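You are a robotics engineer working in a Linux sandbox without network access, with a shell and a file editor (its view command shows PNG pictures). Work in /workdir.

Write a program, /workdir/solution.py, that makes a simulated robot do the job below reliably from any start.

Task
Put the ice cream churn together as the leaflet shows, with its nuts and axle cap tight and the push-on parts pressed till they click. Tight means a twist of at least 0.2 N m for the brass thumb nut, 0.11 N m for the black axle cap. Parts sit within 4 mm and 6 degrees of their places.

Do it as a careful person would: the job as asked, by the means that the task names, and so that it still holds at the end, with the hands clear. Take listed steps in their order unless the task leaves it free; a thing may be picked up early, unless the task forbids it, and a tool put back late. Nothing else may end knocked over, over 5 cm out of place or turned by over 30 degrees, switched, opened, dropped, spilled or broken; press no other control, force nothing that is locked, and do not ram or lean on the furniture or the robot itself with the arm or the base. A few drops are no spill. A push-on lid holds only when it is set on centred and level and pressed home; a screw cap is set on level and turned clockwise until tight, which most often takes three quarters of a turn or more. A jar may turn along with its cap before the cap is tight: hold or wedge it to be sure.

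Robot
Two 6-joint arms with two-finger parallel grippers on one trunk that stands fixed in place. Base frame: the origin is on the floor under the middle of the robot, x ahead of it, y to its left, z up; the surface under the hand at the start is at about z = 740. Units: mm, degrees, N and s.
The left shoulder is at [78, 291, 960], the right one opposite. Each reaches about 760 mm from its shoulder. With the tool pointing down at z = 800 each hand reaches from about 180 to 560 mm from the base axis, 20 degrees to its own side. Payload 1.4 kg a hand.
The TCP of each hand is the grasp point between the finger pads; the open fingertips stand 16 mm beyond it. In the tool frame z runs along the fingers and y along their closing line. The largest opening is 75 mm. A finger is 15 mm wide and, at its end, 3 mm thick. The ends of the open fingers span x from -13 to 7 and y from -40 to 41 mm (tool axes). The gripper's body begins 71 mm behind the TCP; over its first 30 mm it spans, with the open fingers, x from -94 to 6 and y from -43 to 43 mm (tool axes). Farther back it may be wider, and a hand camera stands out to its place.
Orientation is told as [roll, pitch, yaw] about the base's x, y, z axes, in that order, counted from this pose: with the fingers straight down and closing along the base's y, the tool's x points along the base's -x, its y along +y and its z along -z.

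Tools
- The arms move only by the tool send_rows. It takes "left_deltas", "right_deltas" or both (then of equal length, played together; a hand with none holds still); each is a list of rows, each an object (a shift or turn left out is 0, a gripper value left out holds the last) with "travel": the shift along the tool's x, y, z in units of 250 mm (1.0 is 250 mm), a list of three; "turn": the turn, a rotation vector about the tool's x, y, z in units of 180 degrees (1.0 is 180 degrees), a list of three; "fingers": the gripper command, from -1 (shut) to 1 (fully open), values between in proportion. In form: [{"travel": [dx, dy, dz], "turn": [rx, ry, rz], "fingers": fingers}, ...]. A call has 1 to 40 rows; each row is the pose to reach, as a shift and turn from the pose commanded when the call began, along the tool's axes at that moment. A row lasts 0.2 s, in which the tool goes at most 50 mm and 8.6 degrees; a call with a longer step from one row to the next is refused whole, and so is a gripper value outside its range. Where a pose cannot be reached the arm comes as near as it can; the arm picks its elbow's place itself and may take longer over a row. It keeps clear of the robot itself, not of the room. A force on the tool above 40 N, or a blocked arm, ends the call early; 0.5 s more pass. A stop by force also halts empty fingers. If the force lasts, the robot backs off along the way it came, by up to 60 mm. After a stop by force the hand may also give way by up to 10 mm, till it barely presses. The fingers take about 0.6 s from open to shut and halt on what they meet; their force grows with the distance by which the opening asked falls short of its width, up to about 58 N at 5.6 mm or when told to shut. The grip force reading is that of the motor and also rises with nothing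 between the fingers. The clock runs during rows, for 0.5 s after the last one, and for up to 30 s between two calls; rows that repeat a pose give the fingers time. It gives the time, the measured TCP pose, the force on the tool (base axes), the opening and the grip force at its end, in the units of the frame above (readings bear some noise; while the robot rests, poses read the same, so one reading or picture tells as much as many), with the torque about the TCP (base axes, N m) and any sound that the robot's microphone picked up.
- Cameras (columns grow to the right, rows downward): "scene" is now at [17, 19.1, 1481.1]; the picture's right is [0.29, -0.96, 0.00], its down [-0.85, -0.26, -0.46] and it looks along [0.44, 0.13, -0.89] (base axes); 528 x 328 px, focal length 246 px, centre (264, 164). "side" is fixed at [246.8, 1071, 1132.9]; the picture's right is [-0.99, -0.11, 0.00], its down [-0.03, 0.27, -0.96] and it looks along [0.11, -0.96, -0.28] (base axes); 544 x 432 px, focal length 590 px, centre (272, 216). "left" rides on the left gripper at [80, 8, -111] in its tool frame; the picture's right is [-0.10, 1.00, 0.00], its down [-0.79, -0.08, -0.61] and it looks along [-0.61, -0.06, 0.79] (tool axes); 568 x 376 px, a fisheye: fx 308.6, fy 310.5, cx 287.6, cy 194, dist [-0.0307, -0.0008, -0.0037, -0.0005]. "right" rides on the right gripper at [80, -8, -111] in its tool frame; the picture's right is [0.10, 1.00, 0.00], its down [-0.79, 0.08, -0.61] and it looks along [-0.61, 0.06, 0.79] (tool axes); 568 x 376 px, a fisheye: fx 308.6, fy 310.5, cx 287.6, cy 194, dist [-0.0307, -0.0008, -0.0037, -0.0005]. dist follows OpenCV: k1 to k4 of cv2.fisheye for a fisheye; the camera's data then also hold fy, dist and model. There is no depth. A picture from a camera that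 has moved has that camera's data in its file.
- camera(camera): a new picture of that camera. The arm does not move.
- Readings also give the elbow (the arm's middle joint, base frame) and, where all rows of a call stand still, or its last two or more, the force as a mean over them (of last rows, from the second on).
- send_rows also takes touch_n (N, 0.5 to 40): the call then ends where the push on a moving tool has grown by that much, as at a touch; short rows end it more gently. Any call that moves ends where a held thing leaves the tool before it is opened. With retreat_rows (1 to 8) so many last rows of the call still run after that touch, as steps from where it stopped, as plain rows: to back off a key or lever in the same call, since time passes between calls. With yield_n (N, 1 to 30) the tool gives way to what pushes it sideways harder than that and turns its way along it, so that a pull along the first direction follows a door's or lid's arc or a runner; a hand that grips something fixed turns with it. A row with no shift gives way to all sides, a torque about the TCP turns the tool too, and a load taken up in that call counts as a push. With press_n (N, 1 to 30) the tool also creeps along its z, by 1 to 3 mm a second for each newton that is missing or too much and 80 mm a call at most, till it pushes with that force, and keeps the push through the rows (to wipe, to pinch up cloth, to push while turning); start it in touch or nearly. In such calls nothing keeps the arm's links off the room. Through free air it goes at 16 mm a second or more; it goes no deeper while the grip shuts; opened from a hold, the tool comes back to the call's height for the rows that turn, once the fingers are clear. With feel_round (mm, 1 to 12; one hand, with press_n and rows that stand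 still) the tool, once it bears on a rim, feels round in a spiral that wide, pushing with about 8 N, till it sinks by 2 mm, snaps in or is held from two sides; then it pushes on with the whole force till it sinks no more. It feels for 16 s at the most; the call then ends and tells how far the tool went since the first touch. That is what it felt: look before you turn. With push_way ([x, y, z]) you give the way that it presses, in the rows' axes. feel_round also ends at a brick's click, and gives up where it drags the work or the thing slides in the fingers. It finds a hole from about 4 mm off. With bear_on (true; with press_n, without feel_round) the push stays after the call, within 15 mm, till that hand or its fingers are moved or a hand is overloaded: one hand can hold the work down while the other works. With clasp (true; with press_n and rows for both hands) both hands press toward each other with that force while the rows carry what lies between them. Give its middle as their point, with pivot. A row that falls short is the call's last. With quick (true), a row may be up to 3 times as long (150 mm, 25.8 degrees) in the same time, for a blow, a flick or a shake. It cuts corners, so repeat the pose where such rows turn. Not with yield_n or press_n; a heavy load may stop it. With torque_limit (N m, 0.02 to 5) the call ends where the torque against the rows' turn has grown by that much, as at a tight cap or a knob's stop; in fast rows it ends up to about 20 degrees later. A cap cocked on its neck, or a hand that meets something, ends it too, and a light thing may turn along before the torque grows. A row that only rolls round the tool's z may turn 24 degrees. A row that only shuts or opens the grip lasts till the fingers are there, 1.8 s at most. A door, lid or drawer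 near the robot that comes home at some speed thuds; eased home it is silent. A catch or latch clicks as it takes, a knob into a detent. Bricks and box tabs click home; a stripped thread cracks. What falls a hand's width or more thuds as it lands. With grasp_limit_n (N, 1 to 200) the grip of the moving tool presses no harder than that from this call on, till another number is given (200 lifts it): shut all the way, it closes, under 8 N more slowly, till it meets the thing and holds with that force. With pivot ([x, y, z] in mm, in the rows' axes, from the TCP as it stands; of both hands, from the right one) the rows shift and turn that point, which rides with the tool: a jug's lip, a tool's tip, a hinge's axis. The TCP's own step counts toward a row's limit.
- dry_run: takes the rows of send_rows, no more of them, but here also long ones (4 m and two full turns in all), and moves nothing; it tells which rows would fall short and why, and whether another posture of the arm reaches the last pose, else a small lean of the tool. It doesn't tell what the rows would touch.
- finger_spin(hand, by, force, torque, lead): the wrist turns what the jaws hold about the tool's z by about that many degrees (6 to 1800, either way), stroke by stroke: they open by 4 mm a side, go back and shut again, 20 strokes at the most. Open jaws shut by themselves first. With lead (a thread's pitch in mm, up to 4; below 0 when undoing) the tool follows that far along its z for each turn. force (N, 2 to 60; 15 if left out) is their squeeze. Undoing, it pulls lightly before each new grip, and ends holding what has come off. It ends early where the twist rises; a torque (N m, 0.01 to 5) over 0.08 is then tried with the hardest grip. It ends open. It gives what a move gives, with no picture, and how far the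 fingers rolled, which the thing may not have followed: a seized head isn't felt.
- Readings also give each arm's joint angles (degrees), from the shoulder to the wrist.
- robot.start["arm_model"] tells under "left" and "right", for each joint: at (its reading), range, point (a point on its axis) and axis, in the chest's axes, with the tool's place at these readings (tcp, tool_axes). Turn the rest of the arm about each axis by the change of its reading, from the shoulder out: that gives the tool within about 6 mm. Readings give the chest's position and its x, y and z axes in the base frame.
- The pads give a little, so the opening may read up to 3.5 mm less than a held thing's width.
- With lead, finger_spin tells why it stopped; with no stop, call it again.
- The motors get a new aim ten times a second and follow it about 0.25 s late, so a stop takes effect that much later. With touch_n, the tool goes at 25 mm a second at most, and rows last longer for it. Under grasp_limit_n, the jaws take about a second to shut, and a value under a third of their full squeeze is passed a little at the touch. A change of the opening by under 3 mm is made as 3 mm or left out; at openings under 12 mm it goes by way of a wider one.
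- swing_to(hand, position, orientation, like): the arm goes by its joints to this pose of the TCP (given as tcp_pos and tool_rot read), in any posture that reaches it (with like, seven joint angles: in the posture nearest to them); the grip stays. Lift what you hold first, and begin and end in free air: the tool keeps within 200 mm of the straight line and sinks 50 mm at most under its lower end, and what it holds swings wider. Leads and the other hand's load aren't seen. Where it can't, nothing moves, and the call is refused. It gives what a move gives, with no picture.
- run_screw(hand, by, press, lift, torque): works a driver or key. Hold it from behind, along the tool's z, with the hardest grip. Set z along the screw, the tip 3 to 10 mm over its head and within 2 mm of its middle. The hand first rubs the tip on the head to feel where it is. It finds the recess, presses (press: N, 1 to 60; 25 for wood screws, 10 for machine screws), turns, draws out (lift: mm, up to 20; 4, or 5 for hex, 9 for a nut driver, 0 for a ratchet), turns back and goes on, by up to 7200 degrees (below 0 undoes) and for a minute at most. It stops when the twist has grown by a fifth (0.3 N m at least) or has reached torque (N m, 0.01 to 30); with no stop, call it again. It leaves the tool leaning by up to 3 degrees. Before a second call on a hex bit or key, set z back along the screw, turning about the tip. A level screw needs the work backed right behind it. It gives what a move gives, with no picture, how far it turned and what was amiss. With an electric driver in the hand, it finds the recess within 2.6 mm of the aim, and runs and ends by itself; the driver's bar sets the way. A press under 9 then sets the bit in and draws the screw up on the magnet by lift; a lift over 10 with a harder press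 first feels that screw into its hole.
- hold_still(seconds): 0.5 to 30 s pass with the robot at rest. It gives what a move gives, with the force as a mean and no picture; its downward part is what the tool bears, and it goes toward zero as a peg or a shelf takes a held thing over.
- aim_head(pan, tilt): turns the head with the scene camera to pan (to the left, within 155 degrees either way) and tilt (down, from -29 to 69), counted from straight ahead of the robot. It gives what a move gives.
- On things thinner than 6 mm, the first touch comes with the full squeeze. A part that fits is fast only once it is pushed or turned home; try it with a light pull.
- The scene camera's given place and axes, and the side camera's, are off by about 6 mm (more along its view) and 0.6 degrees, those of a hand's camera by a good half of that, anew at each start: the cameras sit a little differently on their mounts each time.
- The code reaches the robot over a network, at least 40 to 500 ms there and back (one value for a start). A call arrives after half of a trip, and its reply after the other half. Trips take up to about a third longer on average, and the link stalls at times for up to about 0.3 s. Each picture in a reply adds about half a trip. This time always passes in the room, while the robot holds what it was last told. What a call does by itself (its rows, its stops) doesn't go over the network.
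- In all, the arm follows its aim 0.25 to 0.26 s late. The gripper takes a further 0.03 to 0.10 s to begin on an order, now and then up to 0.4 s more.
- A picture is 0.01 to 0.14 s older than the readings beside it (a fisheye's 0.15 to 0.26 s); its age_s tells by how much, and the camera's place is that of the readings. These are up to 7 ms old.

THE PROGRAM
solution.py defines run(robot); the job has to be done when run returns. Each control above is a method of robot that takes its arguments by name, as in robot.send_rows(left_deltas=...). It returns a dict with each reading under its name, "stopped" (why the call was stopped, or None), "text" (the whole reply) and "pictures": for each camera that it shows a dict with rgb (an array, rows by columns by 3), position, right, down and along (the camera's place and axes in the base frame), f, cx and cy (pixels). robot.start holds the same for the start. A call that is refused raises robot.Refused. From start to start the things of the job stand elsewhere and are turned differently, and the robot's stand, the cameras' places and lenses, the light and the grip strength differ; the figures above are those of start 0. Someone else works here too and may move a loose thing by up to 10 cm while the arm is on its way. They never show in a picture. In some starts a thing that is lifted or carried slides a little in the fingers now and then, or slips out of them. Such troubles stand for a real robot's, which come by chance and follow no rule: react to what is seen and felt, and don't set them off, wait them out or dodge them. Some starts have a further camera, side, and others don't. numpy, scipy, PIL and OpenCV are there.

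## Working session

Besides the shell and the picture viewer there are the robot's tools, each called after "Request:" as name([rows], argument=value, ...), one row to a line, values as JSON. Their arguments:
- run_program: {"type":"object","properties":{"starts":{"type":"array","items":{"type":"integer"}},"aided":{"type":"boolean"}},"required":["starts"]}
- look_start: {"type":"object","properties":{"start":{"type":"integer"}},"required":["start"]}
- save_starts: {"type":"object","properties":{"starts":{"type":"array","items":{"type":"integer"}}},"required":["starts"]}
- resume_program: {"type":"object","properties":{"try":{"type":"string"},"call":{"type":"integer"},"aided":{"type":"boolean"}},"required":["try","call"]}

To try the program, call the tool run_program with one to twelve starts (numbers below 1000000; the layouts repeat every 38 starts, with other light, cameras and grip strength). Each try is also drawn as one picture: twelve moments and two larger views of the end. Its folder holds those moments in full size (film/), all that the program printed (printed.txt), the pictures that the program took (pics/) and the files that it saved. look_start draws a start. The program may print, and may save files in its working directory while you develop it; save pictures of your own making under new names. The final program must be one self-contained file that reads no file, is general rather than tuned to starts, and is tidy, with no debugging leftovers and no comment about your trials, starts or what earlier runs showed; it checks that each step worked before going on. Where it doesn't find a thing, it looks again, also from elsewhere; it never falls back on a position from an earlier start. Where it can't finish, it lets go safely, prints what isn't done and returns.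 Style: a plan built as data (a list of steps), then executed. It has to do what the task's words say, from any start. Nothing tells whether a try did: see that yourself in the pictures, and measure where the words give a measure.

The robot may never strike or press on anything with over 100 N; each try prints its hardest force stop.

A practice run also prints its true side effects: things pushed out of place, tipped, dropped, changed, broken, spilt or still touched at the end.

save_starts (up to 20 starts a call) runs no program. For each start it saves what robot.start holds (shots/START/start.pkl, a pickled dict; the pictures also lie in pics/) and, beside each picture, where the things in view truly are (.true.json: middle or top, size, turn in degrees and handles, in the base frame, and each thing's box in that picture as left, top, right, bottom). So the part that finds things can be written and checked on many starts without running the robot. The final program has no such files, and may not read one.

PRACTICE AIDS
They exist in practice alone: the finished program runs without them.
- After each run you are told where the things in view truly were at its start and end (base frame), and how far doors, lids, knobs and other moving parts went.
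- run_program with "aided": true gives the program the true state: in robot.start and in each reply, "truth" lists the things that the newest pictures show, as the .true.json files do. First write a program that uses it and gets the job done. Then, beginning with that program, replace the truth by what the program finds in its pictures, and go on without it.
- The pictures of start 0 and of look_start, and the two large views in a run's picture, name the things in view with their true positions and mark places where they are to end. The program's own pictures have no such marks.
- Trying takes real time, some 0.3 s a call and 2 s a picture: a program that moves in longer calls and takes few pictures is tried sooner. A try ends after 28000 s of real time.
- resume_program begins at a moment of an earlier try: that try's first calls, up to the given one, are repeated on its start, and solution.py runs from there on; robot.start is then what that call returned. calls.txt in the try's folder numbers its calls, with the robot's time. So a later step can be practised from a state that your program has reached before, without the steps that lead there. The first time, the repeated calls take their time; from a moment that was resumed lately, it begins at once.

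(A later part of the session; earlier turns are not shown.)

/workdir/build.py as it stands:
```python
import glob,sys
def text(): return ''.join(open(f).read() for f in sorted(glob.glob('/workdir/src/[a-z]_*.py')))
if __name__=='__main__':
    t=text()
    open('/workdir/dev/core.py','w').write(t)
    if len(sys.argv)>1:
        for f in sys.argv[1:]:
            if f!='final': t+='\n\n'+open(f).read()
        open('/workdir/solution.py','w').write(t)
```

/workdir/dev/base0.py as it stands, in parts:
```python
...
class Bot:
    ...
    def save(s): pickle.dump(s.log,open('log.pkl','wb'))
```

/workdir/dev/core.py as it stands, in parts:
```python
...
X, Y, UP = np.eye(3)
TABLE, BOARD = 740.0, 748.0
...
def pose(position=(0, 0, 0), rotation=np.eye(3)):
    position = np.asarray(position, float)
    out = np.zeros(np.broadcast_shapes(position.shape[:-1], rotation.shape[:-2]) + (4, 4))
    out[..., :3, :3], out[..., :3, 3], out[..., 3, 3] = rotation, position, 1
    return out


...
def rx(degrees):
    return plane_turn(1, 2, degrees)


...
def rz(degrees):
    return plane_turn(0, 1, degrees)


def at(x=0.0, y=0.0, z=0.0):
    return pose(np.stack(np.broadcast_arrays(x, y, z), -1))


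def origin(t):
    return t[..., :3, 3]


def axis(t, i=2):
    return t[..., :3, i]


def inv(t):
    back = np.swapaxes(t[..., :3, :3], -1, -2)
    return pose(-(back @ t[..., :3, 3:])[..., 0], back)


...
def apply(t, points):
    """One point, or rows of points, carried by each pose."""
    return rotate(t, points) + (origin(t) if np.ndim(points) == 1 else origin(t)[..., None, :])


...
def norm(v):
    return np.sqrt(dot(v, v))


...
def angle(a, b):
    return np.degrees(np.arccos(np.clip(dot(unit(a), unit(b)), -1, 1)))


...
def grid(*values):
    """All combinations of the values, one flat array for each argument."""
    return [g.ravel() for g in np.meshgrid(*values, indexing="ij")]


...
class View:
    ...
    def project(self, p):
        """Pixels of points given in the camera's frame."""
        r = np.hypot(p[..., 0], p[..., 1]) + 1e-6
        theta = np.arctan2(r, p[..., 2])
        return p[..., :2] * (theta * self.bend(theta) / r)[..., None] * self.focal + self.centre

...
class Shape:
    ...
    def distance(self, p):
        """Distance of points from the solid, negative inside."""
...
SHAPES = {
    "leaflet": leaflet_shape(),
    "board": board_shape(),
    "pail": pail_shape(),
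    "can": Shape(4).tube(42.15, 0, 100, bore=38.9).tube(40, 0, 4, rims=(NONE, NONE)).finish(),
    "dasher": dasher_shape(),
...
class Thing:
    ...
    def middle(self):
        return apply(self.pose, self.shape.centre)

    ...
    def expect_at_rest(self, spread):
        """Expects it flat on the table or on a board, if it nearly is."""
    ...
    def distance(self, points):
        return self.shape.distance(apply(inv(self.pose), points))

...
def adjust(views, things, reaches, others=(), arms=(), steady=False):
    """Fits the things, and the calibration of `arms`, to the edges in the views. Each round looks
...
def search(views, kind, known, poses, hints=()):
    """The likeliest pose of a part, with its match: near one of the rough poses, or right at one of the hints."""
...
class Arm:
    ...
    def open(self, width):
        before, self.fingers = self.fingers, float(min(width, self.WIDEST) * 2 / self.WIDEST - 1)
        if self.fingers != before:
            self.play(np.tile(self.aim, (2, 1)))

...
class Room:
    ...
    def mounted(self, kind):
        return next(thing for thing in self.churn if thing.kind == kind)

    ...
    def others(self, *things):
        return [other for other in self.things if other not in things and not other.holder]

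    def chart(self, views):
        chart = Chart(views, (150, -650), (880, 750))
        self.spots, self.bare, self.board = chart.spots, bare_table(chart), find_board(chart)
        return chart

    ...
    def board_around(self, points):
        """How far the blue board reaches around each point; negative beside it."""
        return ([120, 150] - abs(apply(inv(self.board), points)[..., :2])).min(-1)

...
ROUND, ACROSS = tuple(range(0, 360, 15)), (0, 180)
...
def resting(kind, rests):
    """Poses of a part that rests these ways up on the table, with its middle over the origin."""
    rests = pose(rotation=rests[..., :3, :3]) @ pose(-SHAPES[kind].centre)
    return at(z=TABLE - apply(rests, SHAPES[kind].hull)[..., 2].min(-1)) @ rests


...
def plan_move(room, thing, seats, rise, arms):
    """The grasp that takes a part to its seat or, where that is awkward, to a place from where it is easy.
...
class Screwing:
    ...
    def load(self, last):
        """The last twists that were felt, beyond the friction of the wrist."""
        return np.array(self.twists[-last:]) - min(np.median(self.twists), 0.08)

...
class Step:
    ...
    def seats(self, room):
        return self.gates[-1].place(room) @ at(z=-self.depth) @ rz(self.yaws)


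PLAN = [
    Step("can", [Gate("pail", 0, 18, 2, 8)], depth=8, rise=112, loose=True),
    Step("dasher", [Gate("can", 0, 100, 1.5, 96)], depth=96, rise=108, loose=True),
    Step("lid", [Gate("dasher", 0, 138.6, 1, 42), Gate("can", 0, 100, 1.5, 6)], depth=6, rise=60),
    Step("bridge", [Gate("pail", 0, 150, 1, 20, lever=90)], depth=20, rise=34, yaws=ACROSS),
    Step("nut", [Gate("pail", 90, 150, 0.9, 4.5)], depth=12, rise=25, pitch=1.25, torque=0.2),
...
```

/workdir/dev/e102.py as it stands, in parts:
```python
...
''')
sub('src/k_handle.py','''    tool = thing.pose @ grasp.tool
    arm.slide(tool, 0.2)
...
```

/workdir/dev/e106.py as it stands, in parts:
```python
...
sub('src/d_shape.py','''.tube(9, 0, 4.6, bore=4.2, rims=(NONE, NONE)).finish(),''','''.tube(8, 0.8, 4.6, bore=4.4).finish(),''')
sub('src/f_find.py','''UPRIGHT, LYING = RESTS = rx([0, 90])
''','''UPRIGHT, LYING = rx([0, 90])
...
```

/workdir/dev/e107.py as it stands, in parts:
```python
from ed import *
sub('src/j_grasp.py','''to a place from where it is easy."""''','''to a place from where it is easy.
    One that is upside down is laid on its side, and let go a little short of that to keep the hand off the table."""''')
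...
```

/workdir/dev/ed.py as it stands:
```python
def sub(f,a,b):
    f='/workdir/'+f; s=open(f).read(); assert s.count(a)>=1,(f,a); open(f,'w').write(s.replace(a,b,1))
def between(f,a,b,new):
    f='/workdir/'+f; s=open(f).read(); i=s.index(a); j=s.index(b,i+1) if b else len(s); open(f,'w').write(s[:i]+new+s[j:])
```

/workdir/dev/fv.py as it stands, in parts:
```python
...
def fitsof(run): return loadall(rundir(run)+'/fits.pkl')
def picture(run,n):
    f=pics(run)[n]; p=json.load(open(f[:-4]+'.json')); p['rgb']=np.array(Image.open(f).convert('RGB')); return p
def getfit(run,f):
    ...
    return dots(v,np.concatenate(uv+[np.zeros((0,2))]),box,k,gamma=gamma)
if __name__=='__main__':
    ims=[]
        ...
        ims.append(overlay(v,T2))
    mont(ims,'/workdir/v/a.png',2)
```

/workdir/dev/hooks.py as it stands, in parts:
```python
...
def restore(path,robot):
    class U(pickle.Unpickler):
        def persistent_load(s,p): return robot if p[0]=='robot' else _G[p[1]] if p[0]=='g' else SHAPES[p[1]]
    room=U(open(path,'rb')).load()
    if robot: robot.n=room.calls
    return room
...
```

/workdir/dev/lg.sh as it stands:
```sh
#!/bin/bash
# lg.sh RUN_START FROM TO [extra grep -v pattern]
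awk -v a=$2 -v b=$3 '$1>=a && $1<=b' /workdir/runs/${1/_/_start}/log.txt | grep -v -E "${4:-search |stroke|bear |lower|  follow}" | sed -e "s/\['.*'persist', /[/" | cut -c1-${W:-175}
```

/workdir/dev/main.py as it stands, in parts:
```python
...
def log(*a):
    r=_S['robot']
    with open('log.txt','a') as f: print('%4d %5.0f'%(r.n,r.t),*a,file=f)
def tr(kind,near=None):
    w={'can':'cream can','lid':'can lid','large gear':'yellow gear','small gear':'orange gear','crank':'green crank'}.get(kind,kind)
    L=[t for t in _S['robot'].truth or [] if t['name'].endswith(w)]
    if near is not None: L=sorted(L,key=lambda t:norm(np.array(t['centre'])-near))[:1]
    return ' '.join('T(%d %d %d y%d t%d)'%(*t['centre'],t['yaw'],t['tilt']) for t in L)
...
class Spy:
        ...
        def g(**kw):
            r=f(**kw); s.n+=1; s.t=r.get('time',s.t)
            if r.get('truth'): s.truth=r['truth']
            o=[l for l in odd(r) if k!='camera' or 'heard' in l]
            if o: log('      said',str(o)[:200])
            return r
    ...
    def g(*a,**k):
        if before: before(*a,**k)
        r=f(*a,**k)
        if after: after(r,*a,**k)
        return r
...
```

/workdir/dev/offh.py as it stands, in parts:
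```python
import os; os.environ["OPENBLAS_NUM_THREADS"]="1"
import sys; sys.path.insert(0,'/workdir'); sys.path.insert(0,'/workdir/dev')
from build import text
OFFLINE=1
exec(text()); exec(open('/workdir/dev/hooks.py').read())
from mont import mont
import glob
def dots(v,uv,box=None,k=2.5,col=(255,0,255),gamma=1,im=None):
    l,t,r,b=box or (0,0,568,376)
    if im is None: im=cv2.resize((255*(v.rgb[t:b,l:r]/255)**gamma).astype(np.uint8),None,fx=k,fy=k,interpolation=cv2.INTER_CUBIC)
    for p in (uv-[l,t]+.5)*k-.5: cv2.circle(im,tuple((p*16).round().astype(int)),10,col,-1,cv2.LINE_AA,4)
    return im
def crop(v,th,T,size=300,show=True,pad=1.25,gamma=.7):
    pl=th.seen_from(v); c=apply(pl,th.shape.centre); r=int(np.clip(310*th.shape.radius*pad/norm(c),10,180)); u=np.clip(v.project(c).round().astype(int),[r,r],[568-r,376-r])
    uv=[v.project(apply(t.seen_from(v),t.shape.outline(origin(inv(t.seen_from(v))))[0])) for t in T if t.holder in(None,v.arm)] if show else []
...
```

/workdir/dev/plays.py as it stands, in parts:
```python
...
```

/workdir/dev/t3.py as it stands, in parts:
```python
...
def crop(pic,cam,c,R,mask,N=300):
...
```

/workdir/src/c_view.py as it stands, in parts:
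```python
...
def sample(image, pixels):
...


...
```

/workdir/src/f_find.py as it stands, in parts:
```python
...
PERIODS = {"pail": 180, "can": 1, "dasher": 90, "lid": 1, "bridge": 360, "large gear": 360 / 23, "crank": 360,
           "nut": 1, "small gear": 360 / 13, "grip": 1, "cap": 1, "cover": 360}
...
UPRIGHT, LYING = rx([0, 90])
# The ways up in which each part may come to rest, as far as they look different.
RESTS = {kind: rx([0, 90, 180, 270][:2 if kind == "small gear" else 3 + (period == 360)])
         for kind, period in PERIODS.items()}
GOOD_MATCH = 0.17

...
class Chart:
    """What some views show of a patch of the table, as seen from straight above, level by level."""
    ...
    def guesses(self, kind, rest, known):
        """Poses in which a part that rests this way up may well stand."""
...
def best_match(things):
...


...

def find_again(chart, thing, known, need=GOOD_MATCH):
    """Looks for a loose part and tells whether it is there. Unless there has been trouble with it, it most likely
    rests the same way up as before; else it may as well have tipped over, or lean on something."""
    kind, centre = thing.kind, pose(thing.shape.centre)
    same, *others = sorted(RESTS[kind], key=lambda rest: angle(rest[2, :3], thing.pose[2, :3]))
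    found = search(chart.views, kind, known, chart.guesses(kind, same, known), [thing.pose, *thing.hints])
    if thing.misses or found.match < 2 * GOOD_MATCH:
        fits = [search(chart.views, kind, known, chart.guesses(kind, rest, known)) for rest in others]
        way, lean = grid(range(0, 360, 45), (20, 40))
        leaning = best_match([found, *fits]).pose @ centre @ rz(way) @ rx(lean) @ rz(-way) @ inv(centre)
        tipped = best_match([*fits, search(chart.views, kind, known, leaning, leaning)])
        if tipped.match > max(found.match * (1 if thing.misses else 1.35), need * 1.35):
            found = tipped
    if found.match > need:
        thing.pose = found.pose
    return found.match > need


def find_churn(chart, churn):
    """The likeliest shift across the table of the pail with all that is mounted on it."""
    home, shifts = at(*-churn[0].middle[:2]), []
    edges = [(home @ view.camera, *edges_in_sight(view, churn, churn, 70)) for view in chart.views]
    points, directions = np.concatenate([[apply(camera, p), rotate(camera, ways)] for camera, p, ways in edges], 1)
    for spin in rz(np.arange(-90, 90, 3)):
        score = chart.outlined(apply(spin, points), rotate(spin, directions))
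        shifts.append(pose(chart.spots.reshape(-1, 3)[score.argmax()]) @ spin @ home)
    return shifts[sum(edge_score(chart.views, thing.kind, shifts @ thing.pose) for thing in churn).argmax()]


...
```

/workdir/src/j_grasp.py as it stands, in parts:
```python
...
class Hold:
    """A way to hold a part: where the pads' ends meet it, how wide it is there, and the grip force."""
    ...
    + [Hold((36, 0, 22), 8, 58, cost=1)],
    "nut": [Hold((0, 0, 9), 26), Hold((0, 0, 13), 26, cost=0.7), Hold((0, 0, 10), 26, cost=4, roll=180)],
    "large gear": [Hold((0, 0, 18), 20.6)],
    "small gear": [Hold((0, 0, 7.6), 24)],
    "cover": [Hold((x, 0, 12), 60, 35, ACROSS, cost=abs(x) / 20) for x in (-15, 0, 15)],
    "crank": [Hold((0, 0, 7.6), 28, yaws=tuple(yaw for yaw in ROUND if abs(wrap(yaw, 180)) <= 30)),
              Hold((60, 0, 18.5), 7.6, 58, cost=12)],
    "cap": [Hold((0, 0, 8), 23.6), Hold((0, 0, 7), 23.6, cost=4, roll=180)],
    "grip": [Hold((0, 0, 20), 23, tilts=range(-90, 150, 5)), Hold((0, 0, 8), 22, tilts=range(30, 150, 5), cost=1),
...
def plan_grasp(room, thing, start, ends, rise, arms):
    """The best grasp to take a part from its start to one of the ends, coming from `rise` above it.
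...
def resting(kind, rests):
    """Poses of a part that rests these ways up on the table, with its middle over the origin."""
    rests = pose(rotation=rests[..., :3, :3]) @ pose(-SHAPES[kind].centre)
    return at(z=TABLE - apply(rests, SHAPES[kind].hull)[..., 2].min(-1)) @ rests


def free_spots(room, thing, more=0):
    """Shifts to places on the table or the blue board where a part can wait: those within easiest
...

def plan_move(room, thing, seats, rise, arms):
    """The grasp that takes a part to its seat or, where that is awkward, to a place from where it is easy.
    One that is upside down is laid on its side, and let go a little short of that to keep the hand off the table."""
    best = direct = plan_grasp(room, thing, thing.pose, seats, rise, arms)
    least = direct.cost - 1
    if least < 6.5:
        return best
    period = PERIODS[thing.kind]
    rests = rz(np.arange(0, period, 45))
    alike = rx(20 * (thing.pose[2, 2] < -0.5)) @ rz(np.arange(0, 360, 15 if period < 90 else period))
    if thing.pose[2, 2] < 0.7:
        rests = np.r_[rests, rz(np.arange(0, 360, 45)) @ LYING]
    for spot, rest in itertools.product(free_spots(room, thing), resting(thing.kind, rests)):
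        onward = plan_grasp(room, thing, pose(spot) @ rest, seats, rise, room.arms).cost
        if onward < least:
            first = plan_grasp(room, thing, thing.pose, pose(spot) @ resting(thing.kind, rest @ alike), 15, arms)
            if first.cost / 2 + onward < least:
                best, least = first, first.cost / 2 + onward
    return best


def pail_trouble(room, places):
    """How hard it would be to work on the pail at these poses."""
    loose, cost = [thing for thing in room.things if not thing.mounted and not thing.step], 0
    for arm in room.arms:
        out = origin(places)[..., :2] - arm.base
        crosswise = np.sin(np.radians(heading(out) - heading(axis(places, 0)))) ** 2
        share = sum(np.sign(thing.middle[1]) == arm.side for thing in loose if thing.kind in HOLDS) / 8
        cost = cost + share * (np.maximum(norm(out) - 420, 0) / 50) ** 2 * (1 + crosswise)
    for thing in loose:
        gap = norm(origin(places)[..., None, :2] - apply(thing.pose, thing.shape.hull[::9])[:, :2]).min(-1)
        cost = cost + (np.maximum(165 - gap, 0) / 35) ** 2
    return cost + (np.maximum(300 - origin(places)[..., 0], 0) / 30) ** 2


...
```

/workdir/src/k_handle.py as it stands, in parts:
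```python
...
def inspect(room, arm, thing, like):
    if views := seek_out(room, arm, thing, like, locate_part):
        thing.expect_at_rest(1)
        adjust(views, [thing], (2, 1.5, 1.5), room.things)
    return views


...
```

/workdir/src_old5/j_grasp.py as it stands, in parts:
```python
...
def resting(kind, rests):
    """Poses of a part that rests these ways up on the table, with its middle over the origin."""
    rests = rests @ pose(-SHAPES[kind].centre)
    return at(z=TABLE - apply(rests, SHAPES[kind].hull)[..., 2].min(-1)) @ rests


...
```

```bash
cd /workdir && cat > dev/dr.py <<'E'
import glob,re,sys,collections
C=collections.defaultdict(lambda:[0,0])
for f in sorted(glob.glob(f'/workdir/runs/{sys.argv[1]}_*/log.txt')):
    for l in open(f):
        if 'RESULT' not in l: continue
        a,b=l.split('->'); kind=re.search(r'RESULT (.*?) h(\d+)',a)
        est=re.search(r' t([\d.]+) m([\d.]+)',a); T=re.search(r'T\((\S+ \S+ \S+) \S+ t(\d+)',a)
        e2=re.search(r' t([\d.]+) m([\d.]+)',b); T2=re.search(r'T\((\S+ \S+ \S+) \S+ t(\d+)',b)
        ok='OK' in b and T2 and abs(float(e2[1])-int(T2[2]))<8
        t=int(T[2]) if T else -1
        cls='up' if 0<=t<8 else 'lean' if 0<t<70 else 'side' if 0<t<110 else 'flip' if t>0 else '?'
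        C[kind[1],cls][0]+=bool(ok); C[kind[1],cls][1]+=1
        if not ok: print(f.split('/')[3][9:],l.split()[0],kind[1],'h'+kind[2],'est',est and est.groups(),'T',T and T.groups(),'=>',b.strip()[:2],re.findall(r"'(.*)'",b)[:1],e2 and e2.groups(),T2 and T2.groups(),b.split()[-1])
print('; '.join('%s %s %d/%d'%(*k,*v) for k,v in sorted(C.items())))
E
python3 dev/dr.py 046 | tr -d "'(),"
```

```text
125 1054 nut h142 est 0.0 0.52 T 471 -329 755 0 => FA [no hand can take the nut to its place] 3.7 0.52 471 -329 755 0 1535s
125 2250 cap h54 est 0.0 0.28 T 403 -273 772 54 => FA [no hand can take the cap to its place] 127.8 0.28 403 -273 772 54 1814s
126 204 nut h141 est 1.3 0.43 T 478 -244 755 180 => OK [] 0.3 0.33 479 -244 804 179 208s
126 1391 nut h51 est 0.0 0.36 T 510 -183 763 136 => FA [no hand can take the nut to its place] 27.2 0.36 285 -254 750 24 1988s
126 1591 cap h59 est 178.0 0.38 T 568 -339 756 0 => OK [] 38.5 0.30 567 -338 794 0 63s
127 325 nut h94 est 155.9 0.37 T 365 -32 760 156 => OK [] 23.0 0.23 364 -30 797 156 191s
127 819 nut h96 est 90.7 0.32 T 316 182 754 90 => FA [no hand can take the nut to its place] 89.3 0.37 317 185 754 90 421s
127 944 cap h113 est 178.6 0.31 T 366 -30 756 180 => OK [] 0.7 0.18 365 -31 782 179 217s
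127 1102 cap h139 est 0.0 0.18 T 479 -508 8 0 => FA [the cap is nowhere to be seen] 0.0 0.18 479 -508 8 0 283s
127 1203 crank h68 est 178.6 0.45 T 554 -51 760 0 => FA [no hand can take the crank to its place] 178.1 0.47 554 -51 760 0 190s
127 1395 small gear h153 est 54.8 0.20 T 320 -46 753 0 => FA [there is no place to look from] 23.4 0.47 320 -46 753 0 351s
128 699 cap h123 est 0.2 0.40 T 422 38 748 180 => OK [] 0.4 0.00 422 38 775 180 171s
128 723 cap h68 est 2.2 0.51 T 439 24 759 180 => OK [] 0.3 0.53 438 24 796 180 37s
128 1013 cap h70 est 87.8 0.63 T 373 -185 760 90 => FA [the fingers did not get to the cap] 88.5 0.61 384 -184 760 90 322s
128 1473 small gear h136 est 0.0 0.47 T 377 -91 760 90 => FA [no hand can take the small gear to its place] 90.5 0.46 377 -91 760 90 310s
130 701 nut h110 est 90.5 0.44 T 531 -102 754 90 => FA [no hand can take the nut to its place] 5.1 0.50 514 -387 755 0 1090s
130 905 cap h51 est 179.5 0.70 T 578 -289 756 0 => FA [the cap sits badly in the fingers] 174.1 0.25 582 -289 787 0 68s
130 1025 crank h95 est 88.9 0.42 T 563 -118 753 90 => FA [the fingers did not get to the crank] 89.3 0.47 563 -118 753 90 232s
130 1225 small gear h60 est 5.5 0.51 T 425 -180 755 172 => OK [] 6.1 0.35 424 -182 791 172 169s
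130 1256 small gear h81 est None T None => FA [there is no place to look from] 107.3 0.35 1063 134 12 90 54s
130 1708 grip h98 est 0.0 0.37 T -782 550 12 88 => FA [the grip is nowhere to be seen] 0.0 0.37 -782 550 12 88 286s
131 926 nut h131 est 0.0 0.42 T 329 328 753 90 => FA [no hand can take the nut to its place] 90.4 0.39 716 -107 753 90 310s
131 1036 cap h123 est 179.3 0.64 T 353 -158 756 180 => OK [] 2.1 0.57 353 -155 781 179 155s
131 1385 cap h68 est 87.8 0.75 T 294 159 752 90 => FA [no hand can take the cap to its place] 87.8 0.66 294 159 752 90 258s
131 1551 crank h101 est 161.5 0.38 T 433 -98 751 162 => FA [no hand can take the crank to its place] 161.4 0.44 433 -98 751 162 287s
131 1597 small gear h86 est 11.4 0.62 T 336 -282 755 170 => OK [] 12.1 0.49 336 -283 785 169 39s
131 1621 small gear h74 est 0.5 0.57 T 363 -223 753 180 => OK [] 1.7 0.27 363 -225 782 180 34s
131 1644 small gear h64 est 1.4 0.63 T 373 -243 753 180 => OK [] 1.9 0.45 373 -243 782 180 33s
131 1667 small gear h66 est 1.6 0.66 T 361 -142 753 180 => OK [] 1.8 0.43 362 -141 783 180 33s
cap flip 2/6; cap lean 0/1; cap side 1/3; cap up 3/6; cover up 4/4; crank flip 0/1; crank side 1/2; crank up 4/5; grip side 14/15; grip up 1/1; large gear lean 3/3; large gear up 13/13; nut flip 5/8; nut side 3/6; nut up 10/11; small gear ? 0/1; small gear flip 0/5; small gear side 0/1; small gear up 1/2
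```

```bash
cd /workdir/dev && cat > t73.py <<'E'
from fv import *
W={'large gear':'yellow gear','small gear':'orange gear','crank':'green crank'}
def cases(kind,runs='046'):
    out=[]
    for d in sorted(glob.glob(f'/workdir/runs/{runs}_*')):
        run=d.split('/')[-1].replace('start',''); seen=[]
        for f in fitsof(run):
            if f['by']!='inspect': continue
            t=[t for t in f['things'] if t['fit']][0]
            if t['kind']!=kind: continue
            m=apply(t['pose'],SHAPES[kind].centre)
            L=[x for x in f['views'][-1]['truth'] if x['name'].endswith(W.get(kind,kind)) and norm(np.array(x['centre'])-m)<12]
            if L and seen.count(k:=(tuple(np.round(np.array(L[0]['centre'])/4)),L[0]['tilt']//10))<1: seen.append(k); out.append((run,f,L[0]['tilt']))
        fitsof.cache_clear()
    return out
if __name__=='__main__':
    C={k:cases(k)+cases(k,'045') for k in ('cap','nut','small gear')}; pickle.dump(C,open('/tmp/cases.pkl','wb'))
    rows=[]
    for kind,sel in ('cap',lambda t:t<8),('cap',lambda t:t>170),('small gear',lambda t:t<8),('small gear',lambda t:t>170):
        ims=[]
        for run,f,t in [c for c in C[kind] if sel(c[2])][::1+2*sel(0)][:3]:
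            V,T=getfit(run,f); n=[t for t in T if t.fit][0]
            for v in V:
                c=v.project(apply(inv(v.camera),n.middle)).astype(int)
                im=np.array(Image.fromarray(picture(run,v.n)['rgb']).crop((c[0]-32,c[1]-32,c[0]+32,c[1]+32)).resize((150,150),Image.BICUBIC))
                ims.append(np.uint8(255*(im/255)**.6))
        rows.append(np.hstack(ims))
    Image.fromarray(np.vstack(rows)).save('/workdir/v/a.png')
E
python3 t73.py
```

```text
(no output)
```

View /workdir/v/a.png

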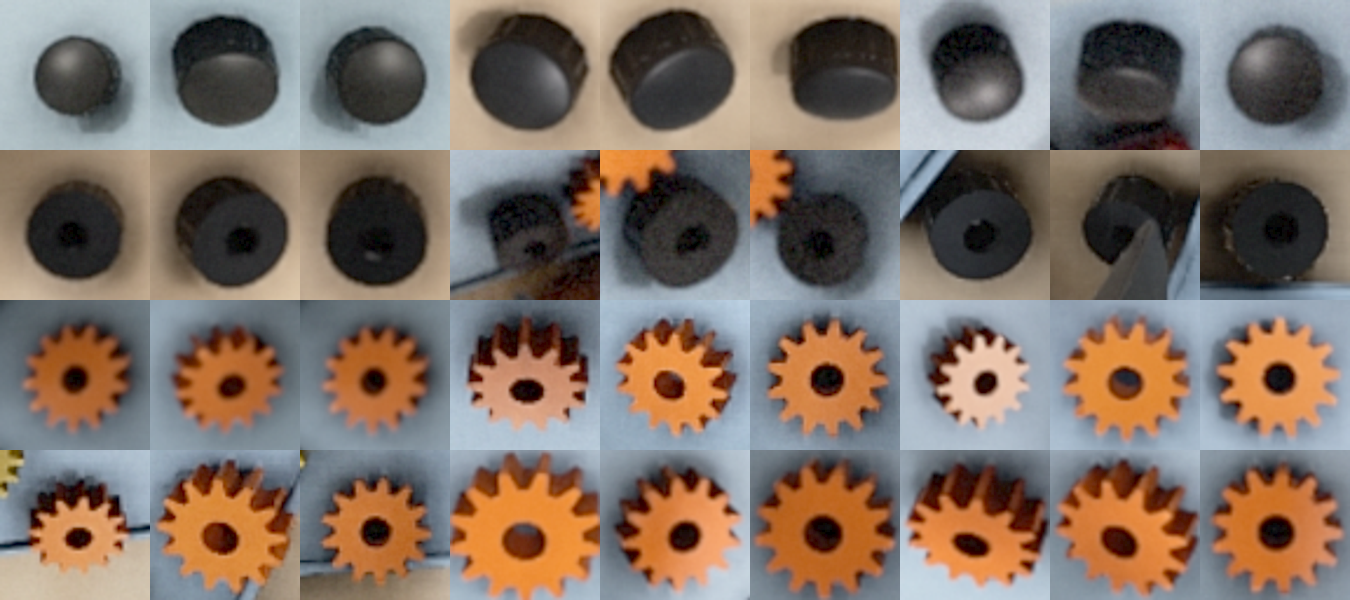

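```bash
cd /workdir/dev && grep -n -A12 "^def grain" ../src/c_view.py; cat > t74.py <<'E'
from fv import *
C=pickle.load(open('/tmp/cases.pkl','rb'))
def light(v,pts): return np.log(sample(v.smooth,v.project(apply(inv(v.camera),pts))).sum(-1)+20.)
for kind in 'cap','nut':
    R={0:[],1:[]}
    for run,f,t in C[kind]:
        if 30<t<150: continue
        V,T=getfit(run,f); n=[x for x in T if x.fit][0]
        if abs(n.pose[2,2])<.8: continue
        c=pose(n.shape.centre); up=n.pose if n.pose[2,2]>0 else n.pose@c@rx(180)@inv(c)
        if kind=='cap':
            a=np.array([[np.median(light(v,apply(up@rz(ROUND),[r,0,14]))) for r in (1.5,7.5)] for v in V])
            s=np.median(a[:,1]-a[:,0])
        else:
            O=[x for x in T if x is not n]; m=[]
            for p in up,up@c@rx(180)@inv(c):
                m.append(search(V,kind,O,p[None],at(z=[-3,0,3])@p).match)
            s=m[1]/m[0]
        R[t>90].append(round(float(s),2))
    print(kind,[sorted(r) for r in R.values()])
E
python3 t74.py
```

```text
16:def grain(rgb, clear):
17-    """For each pixel: cosine and sine of twice the direction of its edge, if any, and whether it is clear."""
18-    u, v = (cv2.Sobel(rgb, cv2.CV_32F, i, 1 - i, scale=0.125) for i in (1, 0))
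19-    uu, vv, uv = (cv2.transform(a * b, np.ones((1, 3))) * clear for a, b in ((u, u), (v, v), (u, v)))
20-    return cv2.merge([(vv - uu) / (uu + vv + 50), -2 * uv / (uu + vv + 50), np.float32(clear)])
21-
22-
23-class View:
24-    """A picture of a hand's fisheye camera, with the posture that it was taken in."""
25-
26-    SCATTER = np.array([0.3, 0.3, 0.3, 0.07, 0.07, 0.07])
27-
28-    def __init__(self, arm, picture):
cap [[-0.32, -0.17, -0.09, -0.07, -0.05, -0.05, -0.05, -0.04, -0.0, -0.0, 0.0, 0.03, 0.06, 0.06, 0.08, 0.09, 0.1, 0.12, 0.13, 0.15, 0.17, 0.21, 0.33], [0.47, 0.75, 0.76, 1.35, 1.37, 1.41, 1.49]]
nut [[0.57, 0.62, 0.63, 0.66, 0.67, 0.67, 0.67, 0.67, 0.67, 0.68, 0.69, 0.69, 0.69, 0.69, 0.69, 0.7, 0.7, 0.7, 0.7, 0.7, 0.7, 0.7, 0.71, 0.71, 0.71, 0.71, 0.72, 0.72, 0.72, 0.72, 0.73, 0.73, 0.74, 0.74, 0.74, 0.74, 0.74, 0.75, 0.76, 0.77, 0.77, 0.78, 0.78], [0.89, 0.94, 1.03, 1.04, 1.07, 1.16, 1.2]]
```

```bash
cd /workdir/dev && cat > t74.py <<'E'
from fv import *
C=pickle.load(open('/tmp/cases.pkl','rb'))
def light(v,pts): return np.log(sample(v.smooth,v.project(apply(inv(v.camera),pts))).sum(-1)+20.)
for kind,rr,z in ('cap',(-7,7),14),('nut',(6,11),17.5),('nut',(6.5,10.5),16.6):
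    R={0:[],1:[]}; Q={0:[],1:[]}
    for run,f,t in C[kind]:
        if 30<t<150: continue
        V,T=getfit(run,f); n=[x for x in T if x.fit][0]
        if abs(n.pose[2,2])<.8: continue
        c=pose(n.shape.centre); up=n.pose if n.pose[2,2]>0 else search(V,kind,[x for x in T if x is not n],(n.pose@c@rx(180)@inv(c))[None]).pose
        pts=apply(up@rz(ROUND),np.linspace([rr[0],0,z],[rr[1],0,z],7))
        L=np.array([light(v,pts) for v in V])
        dip=(np.linspace(L[...,0],L[...,-1],7,axis=-1)-L).max(-1)
        R[t>90].append(round(float(np.median(dip.mean(-1))),2))
        Q[t>90].append(round(float(np.median((np.minimum(L[...,0],L[...,-1])-L.min(-1)).mean(-1))),2))
    for R in R,Q: print(kind,sorted(R[0])[-6:],sorted(R[1]))
E
python3 t74.py
```

```text
cap [0.2, 0.21, 0.22, 0.24, 0.26, 0.29] [0.77, 0.78, 0.9, 1.39, 1.45, 1.53, 1.68]
cap [0.07, 0.07, 0.07, 0.07, 0.07, 0.12] [0.69, 0.69, 0.73, 1.37, 1.43, 1.52, 1.6]
nut [0.03, 0.03, 0.03, 0.04, 0.04, 0.05] [0.18, 0.21, 0.22, 0.23, 0.24, 0.24, 0.28]
nut [0.01, 0.01, 0.01, 0.01, 0.02, 0.03] [0.14, 0.14, 0.15, 0.15, 0.16, 0.16, 0.22]
nut [0.02, 0.02, 0.03, 0.03, 0.03, 0.04] [0.07, 0.07, 0.08, 0.09, 0.09, 0.16, 0.2]
nut [0.01, 0.01, 0.01, 0.01, 0.02, 0.02] [0.04, 0.05, 0.05, 0.05, 0.06, 0.13, 0.14]
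```

```bash
cd /workdir/dev && cat > e108.py <<'E'
from ed import *
between('src/f_find.py','# The ways up in which each','GOOD_MATCH = ','''RESTS = {kind: rx([0, 90, -90] if period == 360 else [0, 90]) for kind, period in PERIODS.items()}
# These parts have much the same outline when they are turned over, but their tops are plain and their undersides
# show a shadow. For each: the move that turns it over, a line on its top, and how deep a shadow on that line is.
TWO_FACED = {"nut": (at(z=21) @ rx(180), np.linspace([6, 0, 17.5], [11, 0, 17.5], 7), 0.08),
             "cap": (at(z=14) @ rx(180), np.linspace([-7, 0, 14], [7, 0, 14], 7), 0.35)}
''')
between('src/f_find.py','def find_again','''    if found.match > need:''','''def find_again(chart, thing, known, need=GOOD_MATCH):
    """Looks for a loose part, which most likely rests the same way up as before, but may have tipped over or
    lean on something. Tells whether it is there."""
    kind, centre = thing.kind, pose(thing.shape.centre)
    same, *others = sorted(RESTS[kind], key=lambda rest: abs(rest[2, 2] - thing.pose[2, 2] ** 2))
    found = search(chart.views, kind, known, chart.guesses(kind, same, known), [thing.pose, *thing.hints])
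    if found.match < 2 * GOOD_MATCH:
        fits = [search(chart.views, kind, known, chart.guesses(kind, rest, known)) for rest in others]
        way, lean = grid(range(0, 360, 45), (20, 40))
        leaning = best_match([found, *fits]).pose @ centre @ rz(way) @ rx(lean) @ rz(-way) @ inv(centre)
        tipped = best_match([*fits, search(chart.views, kind, known, leaning, leaning)])
        found = tipped if tipped.match > 1.35 * max(found.match, need) else found
''')
sub('src/f_find.py','''def find_churn(''','''def check_way_up(views, thing):
    """Turns a two-faced part's pose over, if the faces that the views show of it say so."""
    over, line, deep = TWO_FACED[thing.kind]
    votes = 0
    for view, (sign, face) in itertools.product(views, ((1, thing.pose), (-1, thing.pose @ over))):
        lines = apply(inv(view.camera) @ face @ rz(range(0, 360, 15)), line)
        light = np.log(sample(view.smooth, view.project(lines)).sum(-1) + 20.0)
        shadow = (light[:, [0, -1]].min(1) - light.min(1)).mean()
        votes += sign * np.sign(shadow - deep) * max(70 - angle(axis(face), origin(view.camera) - thing.middle), 0)
    if votes > 0:
        thing.pose = thing.pose @ over


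def find_churn(''')
sub('src/k_handle.py','''        thing.expect_at_rest(1)
        adjust(views, [thing], (2, 1.5, 1.5), room.things)
''','''        if thing.misses and thing.kind in TWO_FACED:
            check_way_up(views, thing)
        thing.expect_at_rest(1)
        adjust(views, [thing], (2, 1.5, 1.5), room.things)
''')
E
python3 e108.py; cd ..; awk 'length>120{print FILENAME":"FNR}' src/*.py; python3 build.py; cd dev; cat > t74.py <<'E'
from fv import *
import collections
C=pickle.load(open('/tmp/cases.pkl','rb'))
for kind in 'cap','nut':
    R=collections.Counter()
    for run,f,t in C[kind]:
        V,T=getfit(run,f); n=[x for x in T if x.fit][0]; O=[x for x in T if x is not n]
        find_again(Chart(V,n.middle-60,n.middle+60),n,O); p=n.pose; check_way_up(V,n)
        R[round(t/45),round(angle(axis(n.pose),UP)/45),p is n.pose]+=1
    print(kind,sorted(R.items()))
E
python3 t74.py; cat > t75.py <<'E'
from fv import *
import multiprocessing as mp,re
def job(a):
    start,kind,k,seed=a
    d=f'/workdir/runs/045_start{start}'; n=[l.split()[0] for l in open(d+'/log.txt') if f'== {k} ' in l][0]
    room=restore(f'{d}/s{n}.pkl',None); rng=np.random.default_rng(seed+start)
    c=next(t for t in room.things if t.kind==kind and not t.mounted); S=PLAN[k].seats(room); m=c.middle; c.misses=1
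    while 1:
        p=m+(origin(S[0])-m)*rng.uniform(0,.6)+rng.normal(0,80,3); p[2]=TABLE+20; b=room.board_around(p)
        if min(t.distance(p) for t in room.others(c))>c.shape.radius and p[0]>230 and abs(b)>c.shape.radius and norm(p[:2]-room.mounted('pail').middle[:2])>80: break
    c.pose=at(*p[:2],8*(b>0))@resting(kind,rz(rng.uniform(0,360))@rx(float(sys.argv[1])))
    t0=time.time(); g=plan_move(room,c,S,PLAN[k].rise,room.arms)
    return kind,'%.0f%s'%(g.cost,'d' if g.ends is S else ''),time.time()-t0
if __name__=='__main__':
    K=[x for x in (('nut',4),('small gear',6),('cap',10),('crank',9)) if x[0] in sys.argv[2]]
    with mp.Pool(8) as P: R=P.map(job,[(s,*k,i) for k in K for s in (120,121,122,123,125,126,127,128,129,130,131) for i in (0,1000)])
    for k,_ in K: print(k,*[r[1] for r in R if r[0]==k],'%.0f s'%max(r[2] for r in R if r[0]==k))
E
nproc; OMP_NUM_THREADS=1 python3 t75.py 90 "nut small gear cap crank"
```

```text
cap [((0, 0, False), 4), ((0, 0, True), 19), ((2, 2, True), 7), ((4, 4, False), 4), ((4, 4, True), 3)]
nut [((0, 0, True), 39), ((1, 1, True), 4), ((2, 2, False), 1), ((2, 2, True), 13), ((3, 3, False), 3), ((3, 3, True), 1), ((4, 0, False), 1), ((4, 0, True), 1), ((4, 4, False), 1), ((4, 4, True), 1)]
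2
nut inf 16 inf 17 inf inf inf inf inf inf 15 inf inf inf 14 inf 14 inf 8d 12d 14 25 14 s
small gear inf 7d 9d 7d inf inf inf inf inf 7d 9 10d inf inf 9d 11d 13d 9d 6d inf 7d inf 6 s
cap inf 5d 14 13 10d inf inf 24 11 7d inf inf inf inf 6d 6d 8d 7d 5d inf 10 10 9 s
crank inf 21 inf inf 19 inf 19 21 inf 20 20 inf inf inf 19 25 22 inf 19 21 inf inf 12 s
```

```bash
cd /workdir/dev && cat > e109.py <<'E'
from ed import *
sub('src/j_grasp.py',''' Hold((0, 0, 10), 26, cost=4, roll=180)],''','''
            Hold((0, 0, 11), 26, tilts=range(-130, 135, 10), cost=4, roll=180)],''')
sub('src/j_grasp.py','''Hold((0, 0, 7), 23.6, cost=4, roll=180)],''','''Hold((0, 0, 7), 23.6, tilts=range(-130, 135, 10), cost=4, roll=180)],''')
sub('src/j_grasp.py','''[Hold((0, 0, 7.6), 24)],''','''[Hold((0, 0, 7.6), 24), Hold((0, 0, 4), 24, tilts=range(-130, 135, 10), cost=4)],''')
sub('src/j_grasp.py','''7.6, 58, cost=12)],''','''7.6, 58, (90, 270), range(-130, 135, 5), cost=12)],''')
between('src/j_grasp.py','def plan_move','def pail_trouble','''def plan_move(room, thing, seats, rise, arms):
    """The grasp that takes a part to its seat or, where that is awkward, to a place from where it is easy.
    A part that is turned up on the way is let go a little short of its rest, to keep the hand off the table."""
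    best = direct = plan_grasp(room, thing, thing.pose, seats, rise, arms)
    least = direct.cost - 1
    if least < 6.5:
        return best
    period, lean = PERIODS[thing.kind], angle(axis(thing.pose), UP)
    rests, alike = rz(np.arange(0, period, 45)), rz(np.arange(0, 360, 15 if period < 90 else period))
    if lean > 45:
        rests = np.concatenate([rz(ROUND[::3]) @ rest for rest in RESTS[thing.kind]])
    for spot, rest in itertools.product(pose(free_spots(room, thing)), rests):
        onward = plan_grasp(room, thing, spot @ resting(thing.kind, rest), seats, rise, room.arms).cost
        if onward < least:
            short = rx(22 * (period < 90 and lean - angle(axis(rest), UP) > 60))
            first = plan_grasp(room, thing, thing.pose, spot @ resting(thing.kind, rest @ short @ alike), 15, arms)
            if first.cost / 2 + onward < least:
                best, least = first, first.cost / 2 + onward
    return best


''')
sub('src/j_grasp.py','''    rests = pose(rotation=rests[..., :3, :3]) @ pose(-SHAPES[kind].centre)
''','''    rests = rests @ pose(-SHAPES[kind].centre)
''')
sub('dev/t75.py',"'d' if g.ends is S else '')","'d' if g.ends is S else '' if not g.arm else 'u' if g.ends[0,2,2]>.7 else 'l')")
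E
python3 e109.py; cd ..; awk 'length>120{print FILENAME":"FNR}' src/*.py; python3 build.py; cd dev; cat > t76.py <<'E'
from fv import *
C=pickle.load(open('/tmp/cases.pkl','rb'))
D=[]
for run,f,t in C['nut']:
    if 30<t<150: continue
    V,T=getfit(run,f); n=[x for x in T if x.fit][0]; O=[x for x in T if x is not n]; over=TWO_FACED['nut'][0]
    up=n.pose if n.pose[2,2]>0 else n.pose@over
    D.append((t>90,V,[search(V,'nut',O,p[None],[p]).pose for p in (up,up@over)]))
def sh(V,face,line):
    s=w=0
    for view in V:
        light=np.log(sample(view.smooth,view.project(apply(inv(view.camera)@face@rz(range(0,360,15)),line))).sum(-1)+20.)
        k=max(70-angle(axis(face),origin(view.camera)-origin(face)),0); w+=k
        s+=k*(light[:,[0,-1]].min(1)-light.min(1)).mean()
    return round(s/w,2)
for z in 17,18,19:
  for a,b in (6,11),(6,12),(6.5,11.5):
    line=np.linspace([a,0,z],[b,0,z],7); R={0:[],1:[]}
    for fl,V,(u,d) in D: R[fl]+=[sh(V,u,line),sh(V,d@over,line)]
    print(z,a,b,sorted(R[0])[-4:],sorted(R[1])[:5])
E
python3 t76.py;  OMP_NUM_THREADS=1 python3 t75.py 90 "nut small gear cap crank"
```

```text
17 6 11 [0.02, 0.02, 0.03, 0.03] [0.08, 0.09, 0.12, 0.12, 0.13]
17 6 12 [0.04, 0.04, 0.05, 0.05] [0.09, 0.1, 0.12, 0.13, 0.14]
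17 6.5 11.5 [0.02, 0.02, 0.03, 0.04] [0.07, 0.07, 0.08, 0.08, 0.09]
18 6 11 [0.02, 0.02, 0.02, 0.03] [0.13, 0.14, 0.16, 0.17, 0.18]
18 6 12 [0.03, 0.03, 0.04, 0.04] [0.14, 0.15, 0.16, 0.18, 0.18]
18 6.5 11.5 [0.02, 0.02, 0.03, 0.03] [0.12, 0.12, 0.12, 0.12, 0.15]
19 6 11 [0.02, 0.02, 0.03, 0.03] [0.13, 0.13, 0.18, 0.18, 0.18]
19 6 12 [0.03, 0.03, 0.03, 0.04] [0.15, 0.15, 0.18, 0.19, 0.19]
19 6.5 11.5 [0.03, 0.03, 0.03, 0.03] [0.15, 0.15, 0.18, 0.18, 0.18]
nut 14u 5u inf 7l 11u inf inf 14u 14u 7l 14u 7l 8l 9l 8l 7l 7l 7l 4u 8u 6l 10l 34 s
small gear 5l 7d 5u 5u 15u inf 11u 10u 10u 4u 8u 5u 6l 8l 4u 5u 8u 5u 7d 8l 6d 6l 28 s
cap 6l 5d 6l 8u 6u inf inf 8l 5u 6d 6l 8l 10u 6l 6d 6d 5u 7d 6d 8l 6l 6l 26 s
crank inf 20u 16l 16l 20u inf 18u 21u 16l 19u inf inf 18l 14l 18u 15l 18l 15l 20u 21u inf inf 12 s
```

```bash
cd /workdir/dev && cat > e110.py <<'E'
from ed import *
between('src/j_grasp.py','def plan_move','def pail_trouble','''def plan_move(room, thing, seats, rise, arms):
    """The grasp that takes a part to its seat or, where that is awkward, to a place from where it is easy. A small
    part that is turned up on the way is let go a little short of its rest, to keep the hand off the table."""
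    best = direct = plan_grasp(room, thing, thing.pose, seats, rise, arms)
    least = direct.cost - 1
    if least < 6.5:
        return best
    period, lean = PERIODS[thing.kind], angle(axis(thing.pose), UP)
    short = 22 * (lean > 60 and thing.shape.radius < 18)
    rests, alike = rz(np.arange(0, 360 if short else period, 45)), rz(np.arange(0, 360, 15 if period < 90 else period))
    if lean > 45:
        rests = np.concatenate([rests, *[rz(ROUND[::3]) @ rest for rest in RESTS[thing.kind][1:]]])
    for spot, rest in itertools.product(pose(free_spots(room, thing)), rests):
        onward = plan_grasp(room, thing, spot @ resting(thing.kind, rest), seats, rise, room.arms).cost
        if onward < least:
            ends = resting(thing.kind, rest @ rx(short * (lean - angle(axis(rest), UP) > 60)) @ alike)
            first = plan_grasp(room, thing, thing.pose, spot @ ends, 15, arms)
            if first.cost / 2 + onward < least:
                best, least = first, first.cost / 2 + onward
    return best


''')
sub('src/f_find.py','[6, 0, 17.5], [11, 0, 17.5], 7), 0.08)','[6, 0, 18.5], [11, 0, 18.5], 7), 0.07)')
sub('src/f_find.py','np.sign(shadow - deep)','(shadow - deep)')
E
python3 e110.py; cd ..; awk 'length>120{print FILENAME":"FNR}' src/*.py; python3 build.py; W=150 dev/lg.sh 046_128 900 1013 'search |True|False|bear'; W=150 dev/lg.sh 046_130 960 1025 'search |True|False|bear';  W=150 dev/lg.sh 046_127 1230 1395 'search |True|False|bear'; dev/lg.sh 046_126 500 720 'search |True|False|bear'
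```

```text
 934  1746  plan none None
 940  1777  inspect cap (370.6 -186.3 761.6 y-156 t88.0 m0.63) T(373 -185 760 y-155 t90)
 940  1777  plan none None
 940  1777  plan none None
 946  1789  inspect cap (370.3 -186.7 761.7 y-154 t88.0 m0.57) T(373 -185 760 y-155 t90)
 946  1789  plan none None
 946  1789  plan none None
 952  1800  inspect cap (371.2 -186.7 761.5 y-154 t88.5 m0.53) T(373 -185 760 y-155 t90)
 952  1800  plan none None
 952  1800  plan none None
 958  1811  inspect cap (371.2 -186.5 762.2 y-158 t86.6 m0.58) T(373 -185 760 y-155 t90)
 958  1811  plan none None
 958  1811  plan none None
 964  1822  inspect cap (371.1 -186.6 761.7 y-155 t87.5 m0.62) T(373 -185 760 y-155 t90)
 964  1822  plan none None
 964  1822 !! trouble no hand can take the cap to its place ['_run_module_as_main', '_run_code', '<module>', 'run', '_run', 'fetch']
 964  1822  release None
 966  1826  plan none None
 972  1836  inspect cap (370.9 -186.8 761.6 y-154 t88.6 m0.67) T(373 -185 760 y-155 t90)
 972  1836  plan none None
 972  1836  plan none None
 978  1846  inspect cap (371.0 -186.9 761.7 y-154 t87.7 m0.63) T(373 -185 760 y-155 t90)
 978  1846  plan none None
 978  1846  plan none None
 984  1858  inspect cap (370.9 -186.8 761.8 y-154 t88.7 m0.61) T(373 -185 760 y-155 t90)
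 984  1858  plan none None
 984  1858  plan none None
 990  1869  inspect cap (370.8 -186.9 761.5 y-153 t88.2 m0.58) T(373 -185 760 y-155 t90)
 990  1869  plan none None
 990  1869  plan none None
 996  1879  inspect cap (371.2 -186.9 761.8 y-154 t88.4 m0.57) T(373 -185 760 y-155 t90)
 996  1879  plan right cost 19.4 hold (0, 0, 8) tilt 50 relay [ 435.   -447.75  751.8 ]
1013  1936 !! trouble the fingers did not get to the cap ['<module>', 'run', '_run', 'fetch', 'pick', 'take_hold']
1013  1936 RESULT cap h70  (370.5 -187.0 760.6 y-155 t87.8 m0.63) T(373 -185 760 y-155 t90) -> FAIL Trouble('the fingers did not get to the cap')cap (
1013  1936  release None
 971  1851  inspect crank (563.6 -117.5 753.7 y-4 t89.6 m0.35) T(563 -118 753 y176 t90)
 971  1851  plan none None
 971  1851  plan none None
 979  1876  inspect crank (562.2 -132.5 753.6 y-5 t89.3 m0.42) T(563 -118 753 y176 t90)
 979  1876  plan right cost 19.7 hold (60, 0, 18.5) tilt 50 direct
 997  1934 !! trouble the fingers did not get to the crank ['<module>', 'run', '_run', 'fetch', 'pick', 'take_hold']
 997  1934  release None
1000  1939  plan right cost 20.4 hold (60, 0, 18.5) tilt 50 direct
1007  1951  inspect crank (561.8 -131.8 753.7 y-4 t89.4 m0.43) T(563 -118 753 y176 t90)
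1007  1951  plan right cost 20.9 hold (60, 0, 18.5) tilt 50 direct
1025  2006 !! trouble the fingers did not get to the crank ['<module>', 'run', '_run', 'fetch', 'pick', 'take_hold']
1025  2006 RESULT crank h95  (563.2 -119.0 754.0 y-4 t88.9 m0.42) T(563 -118 753 y176 t90) -> FAIL Trouble('the fingers did not get to the crank')cran
1025  2006  release None
1232  2582  plan right cost 9.7 hold (0, 0, 7.6) tilt 5 relay [360. -35. 748.]
1264  2642  inspect small gear (453.8 29.2 756.4 y30 t54.8 m0.20) T(320 -46 753 y-57 t0)
1264  2642  survey again
1320  2736  plan left cost 7.8 hold (0, 0, 7.6) tilt 20 relay [360. -35. 748.]
1328  2781  inspect small gear (319.5 -43.3 761.1 y89 t168.7 m0.27) T(320 -46 753 y-57 t0)
1328  2781  plan none None
1328  2781  plan none None
1336  2804  inspect small gear (319.9 -46.5 754.4 y118 t173.4 m0.49) T(320 -46 753 y-57 t0)
1336  2804  plan none None
1336  2804  plan none None
1342  2817  inspect small gear (320.4 -46.0 754.3 y117 t179.5 m0.44) T(320 -46 753 y-57 t0)
1342  2817  plan none None
1342  2817  plan none None
1348  2827  inspect small gear (321.5 -46.0 753.3 y117 t179.3 m0.52) T(320 -46 753 y-57 t0)
1348  2827  plan none None
1348  2827  plan none None
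1354  2837  inspect small gear (320.1 -47.5 755.4 y118 t162.9 m0.46) T(320 -46 753 y-57 t0)
1354  2837  plan none None
1354  2837 !! trouble no hand can take the small gear to its place ['_run_module_as_main', '_run_code', '<module>', 'run', '_run', 'fetch']
1354  2837  release None
1356  2841  plan none None
1363  2855  inspect small gear (320.2 -46.4 753.4 y117 t173.2 m0.44) T(320 -46 753 y-57 t0)
1363  2855  plan none None
1363  2855  plan none None
1371  2873  inspect small gear (320.2 -46.1 754.4 y118 t177.6 m0.41) T(320 -46 753 y-57 t0)
1371  2873  plan none None
1371  2873  plan none None
1377  2887  inspect small gear (320.0 -45.5 754.1 y117 t178.7 m0.43) T(320 -46 753 y-57 t0)
1377  2887  plan none None
1377  2887  plan none None
1383  2899  inspect small gear (320.8 -46.7 755.4 y117 t169.0 m0.41) T(320 -46 753 y-57 t0)
1383  2899  plan none None
1383  2899  plan none None
1389  2912  inspect small gear (319.8 -46.6 754.9 y90 t171.7 m0.47) T(320 -46 753 y-57 t0)
1389  2912  plan none None
1389  2912  plan none None
1395  2926 !! trouble there is no place to look from ['_run', 'fetch', 'inspect', 'seek_out', 'look_at', 'viewpoints']
1395  2926 RESULT small gear h153  (453.8 29.2 756.4 y30 t54.8 m0.20) T(320 -46 753 y-57 t0) -> FAIL Trouble('there is no place to look from')small ge
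1395  2926  release None
 510  1179  inspect nut (496.6 -195.4 747.9 y0 t0.0 m0.36) T(510 -183 763 y158 t136)
 510  1179  survey again
 566  1283  plan right cost 3.0 hold (0, 0, 9) tilt 30 direct
 586  1353  inspect nut (283.8 -255.6 750.7 y8 t25.3 m0.36) T(285 -254 750 y159 t24)
 586  1353  survey again
 641  1455  plan right cost 3.6 hold (0, 0, 13) tilt 30 direct
 660  1522  inspect nut (284.0 -255.4 750.8 y8 t25.6 m0.36) T(285 -254 750 y159 t24)
 660  1522  survey again
 715  1623  plan right cost 3.3 hold (0, 0, 9) tilt 35 direct
```

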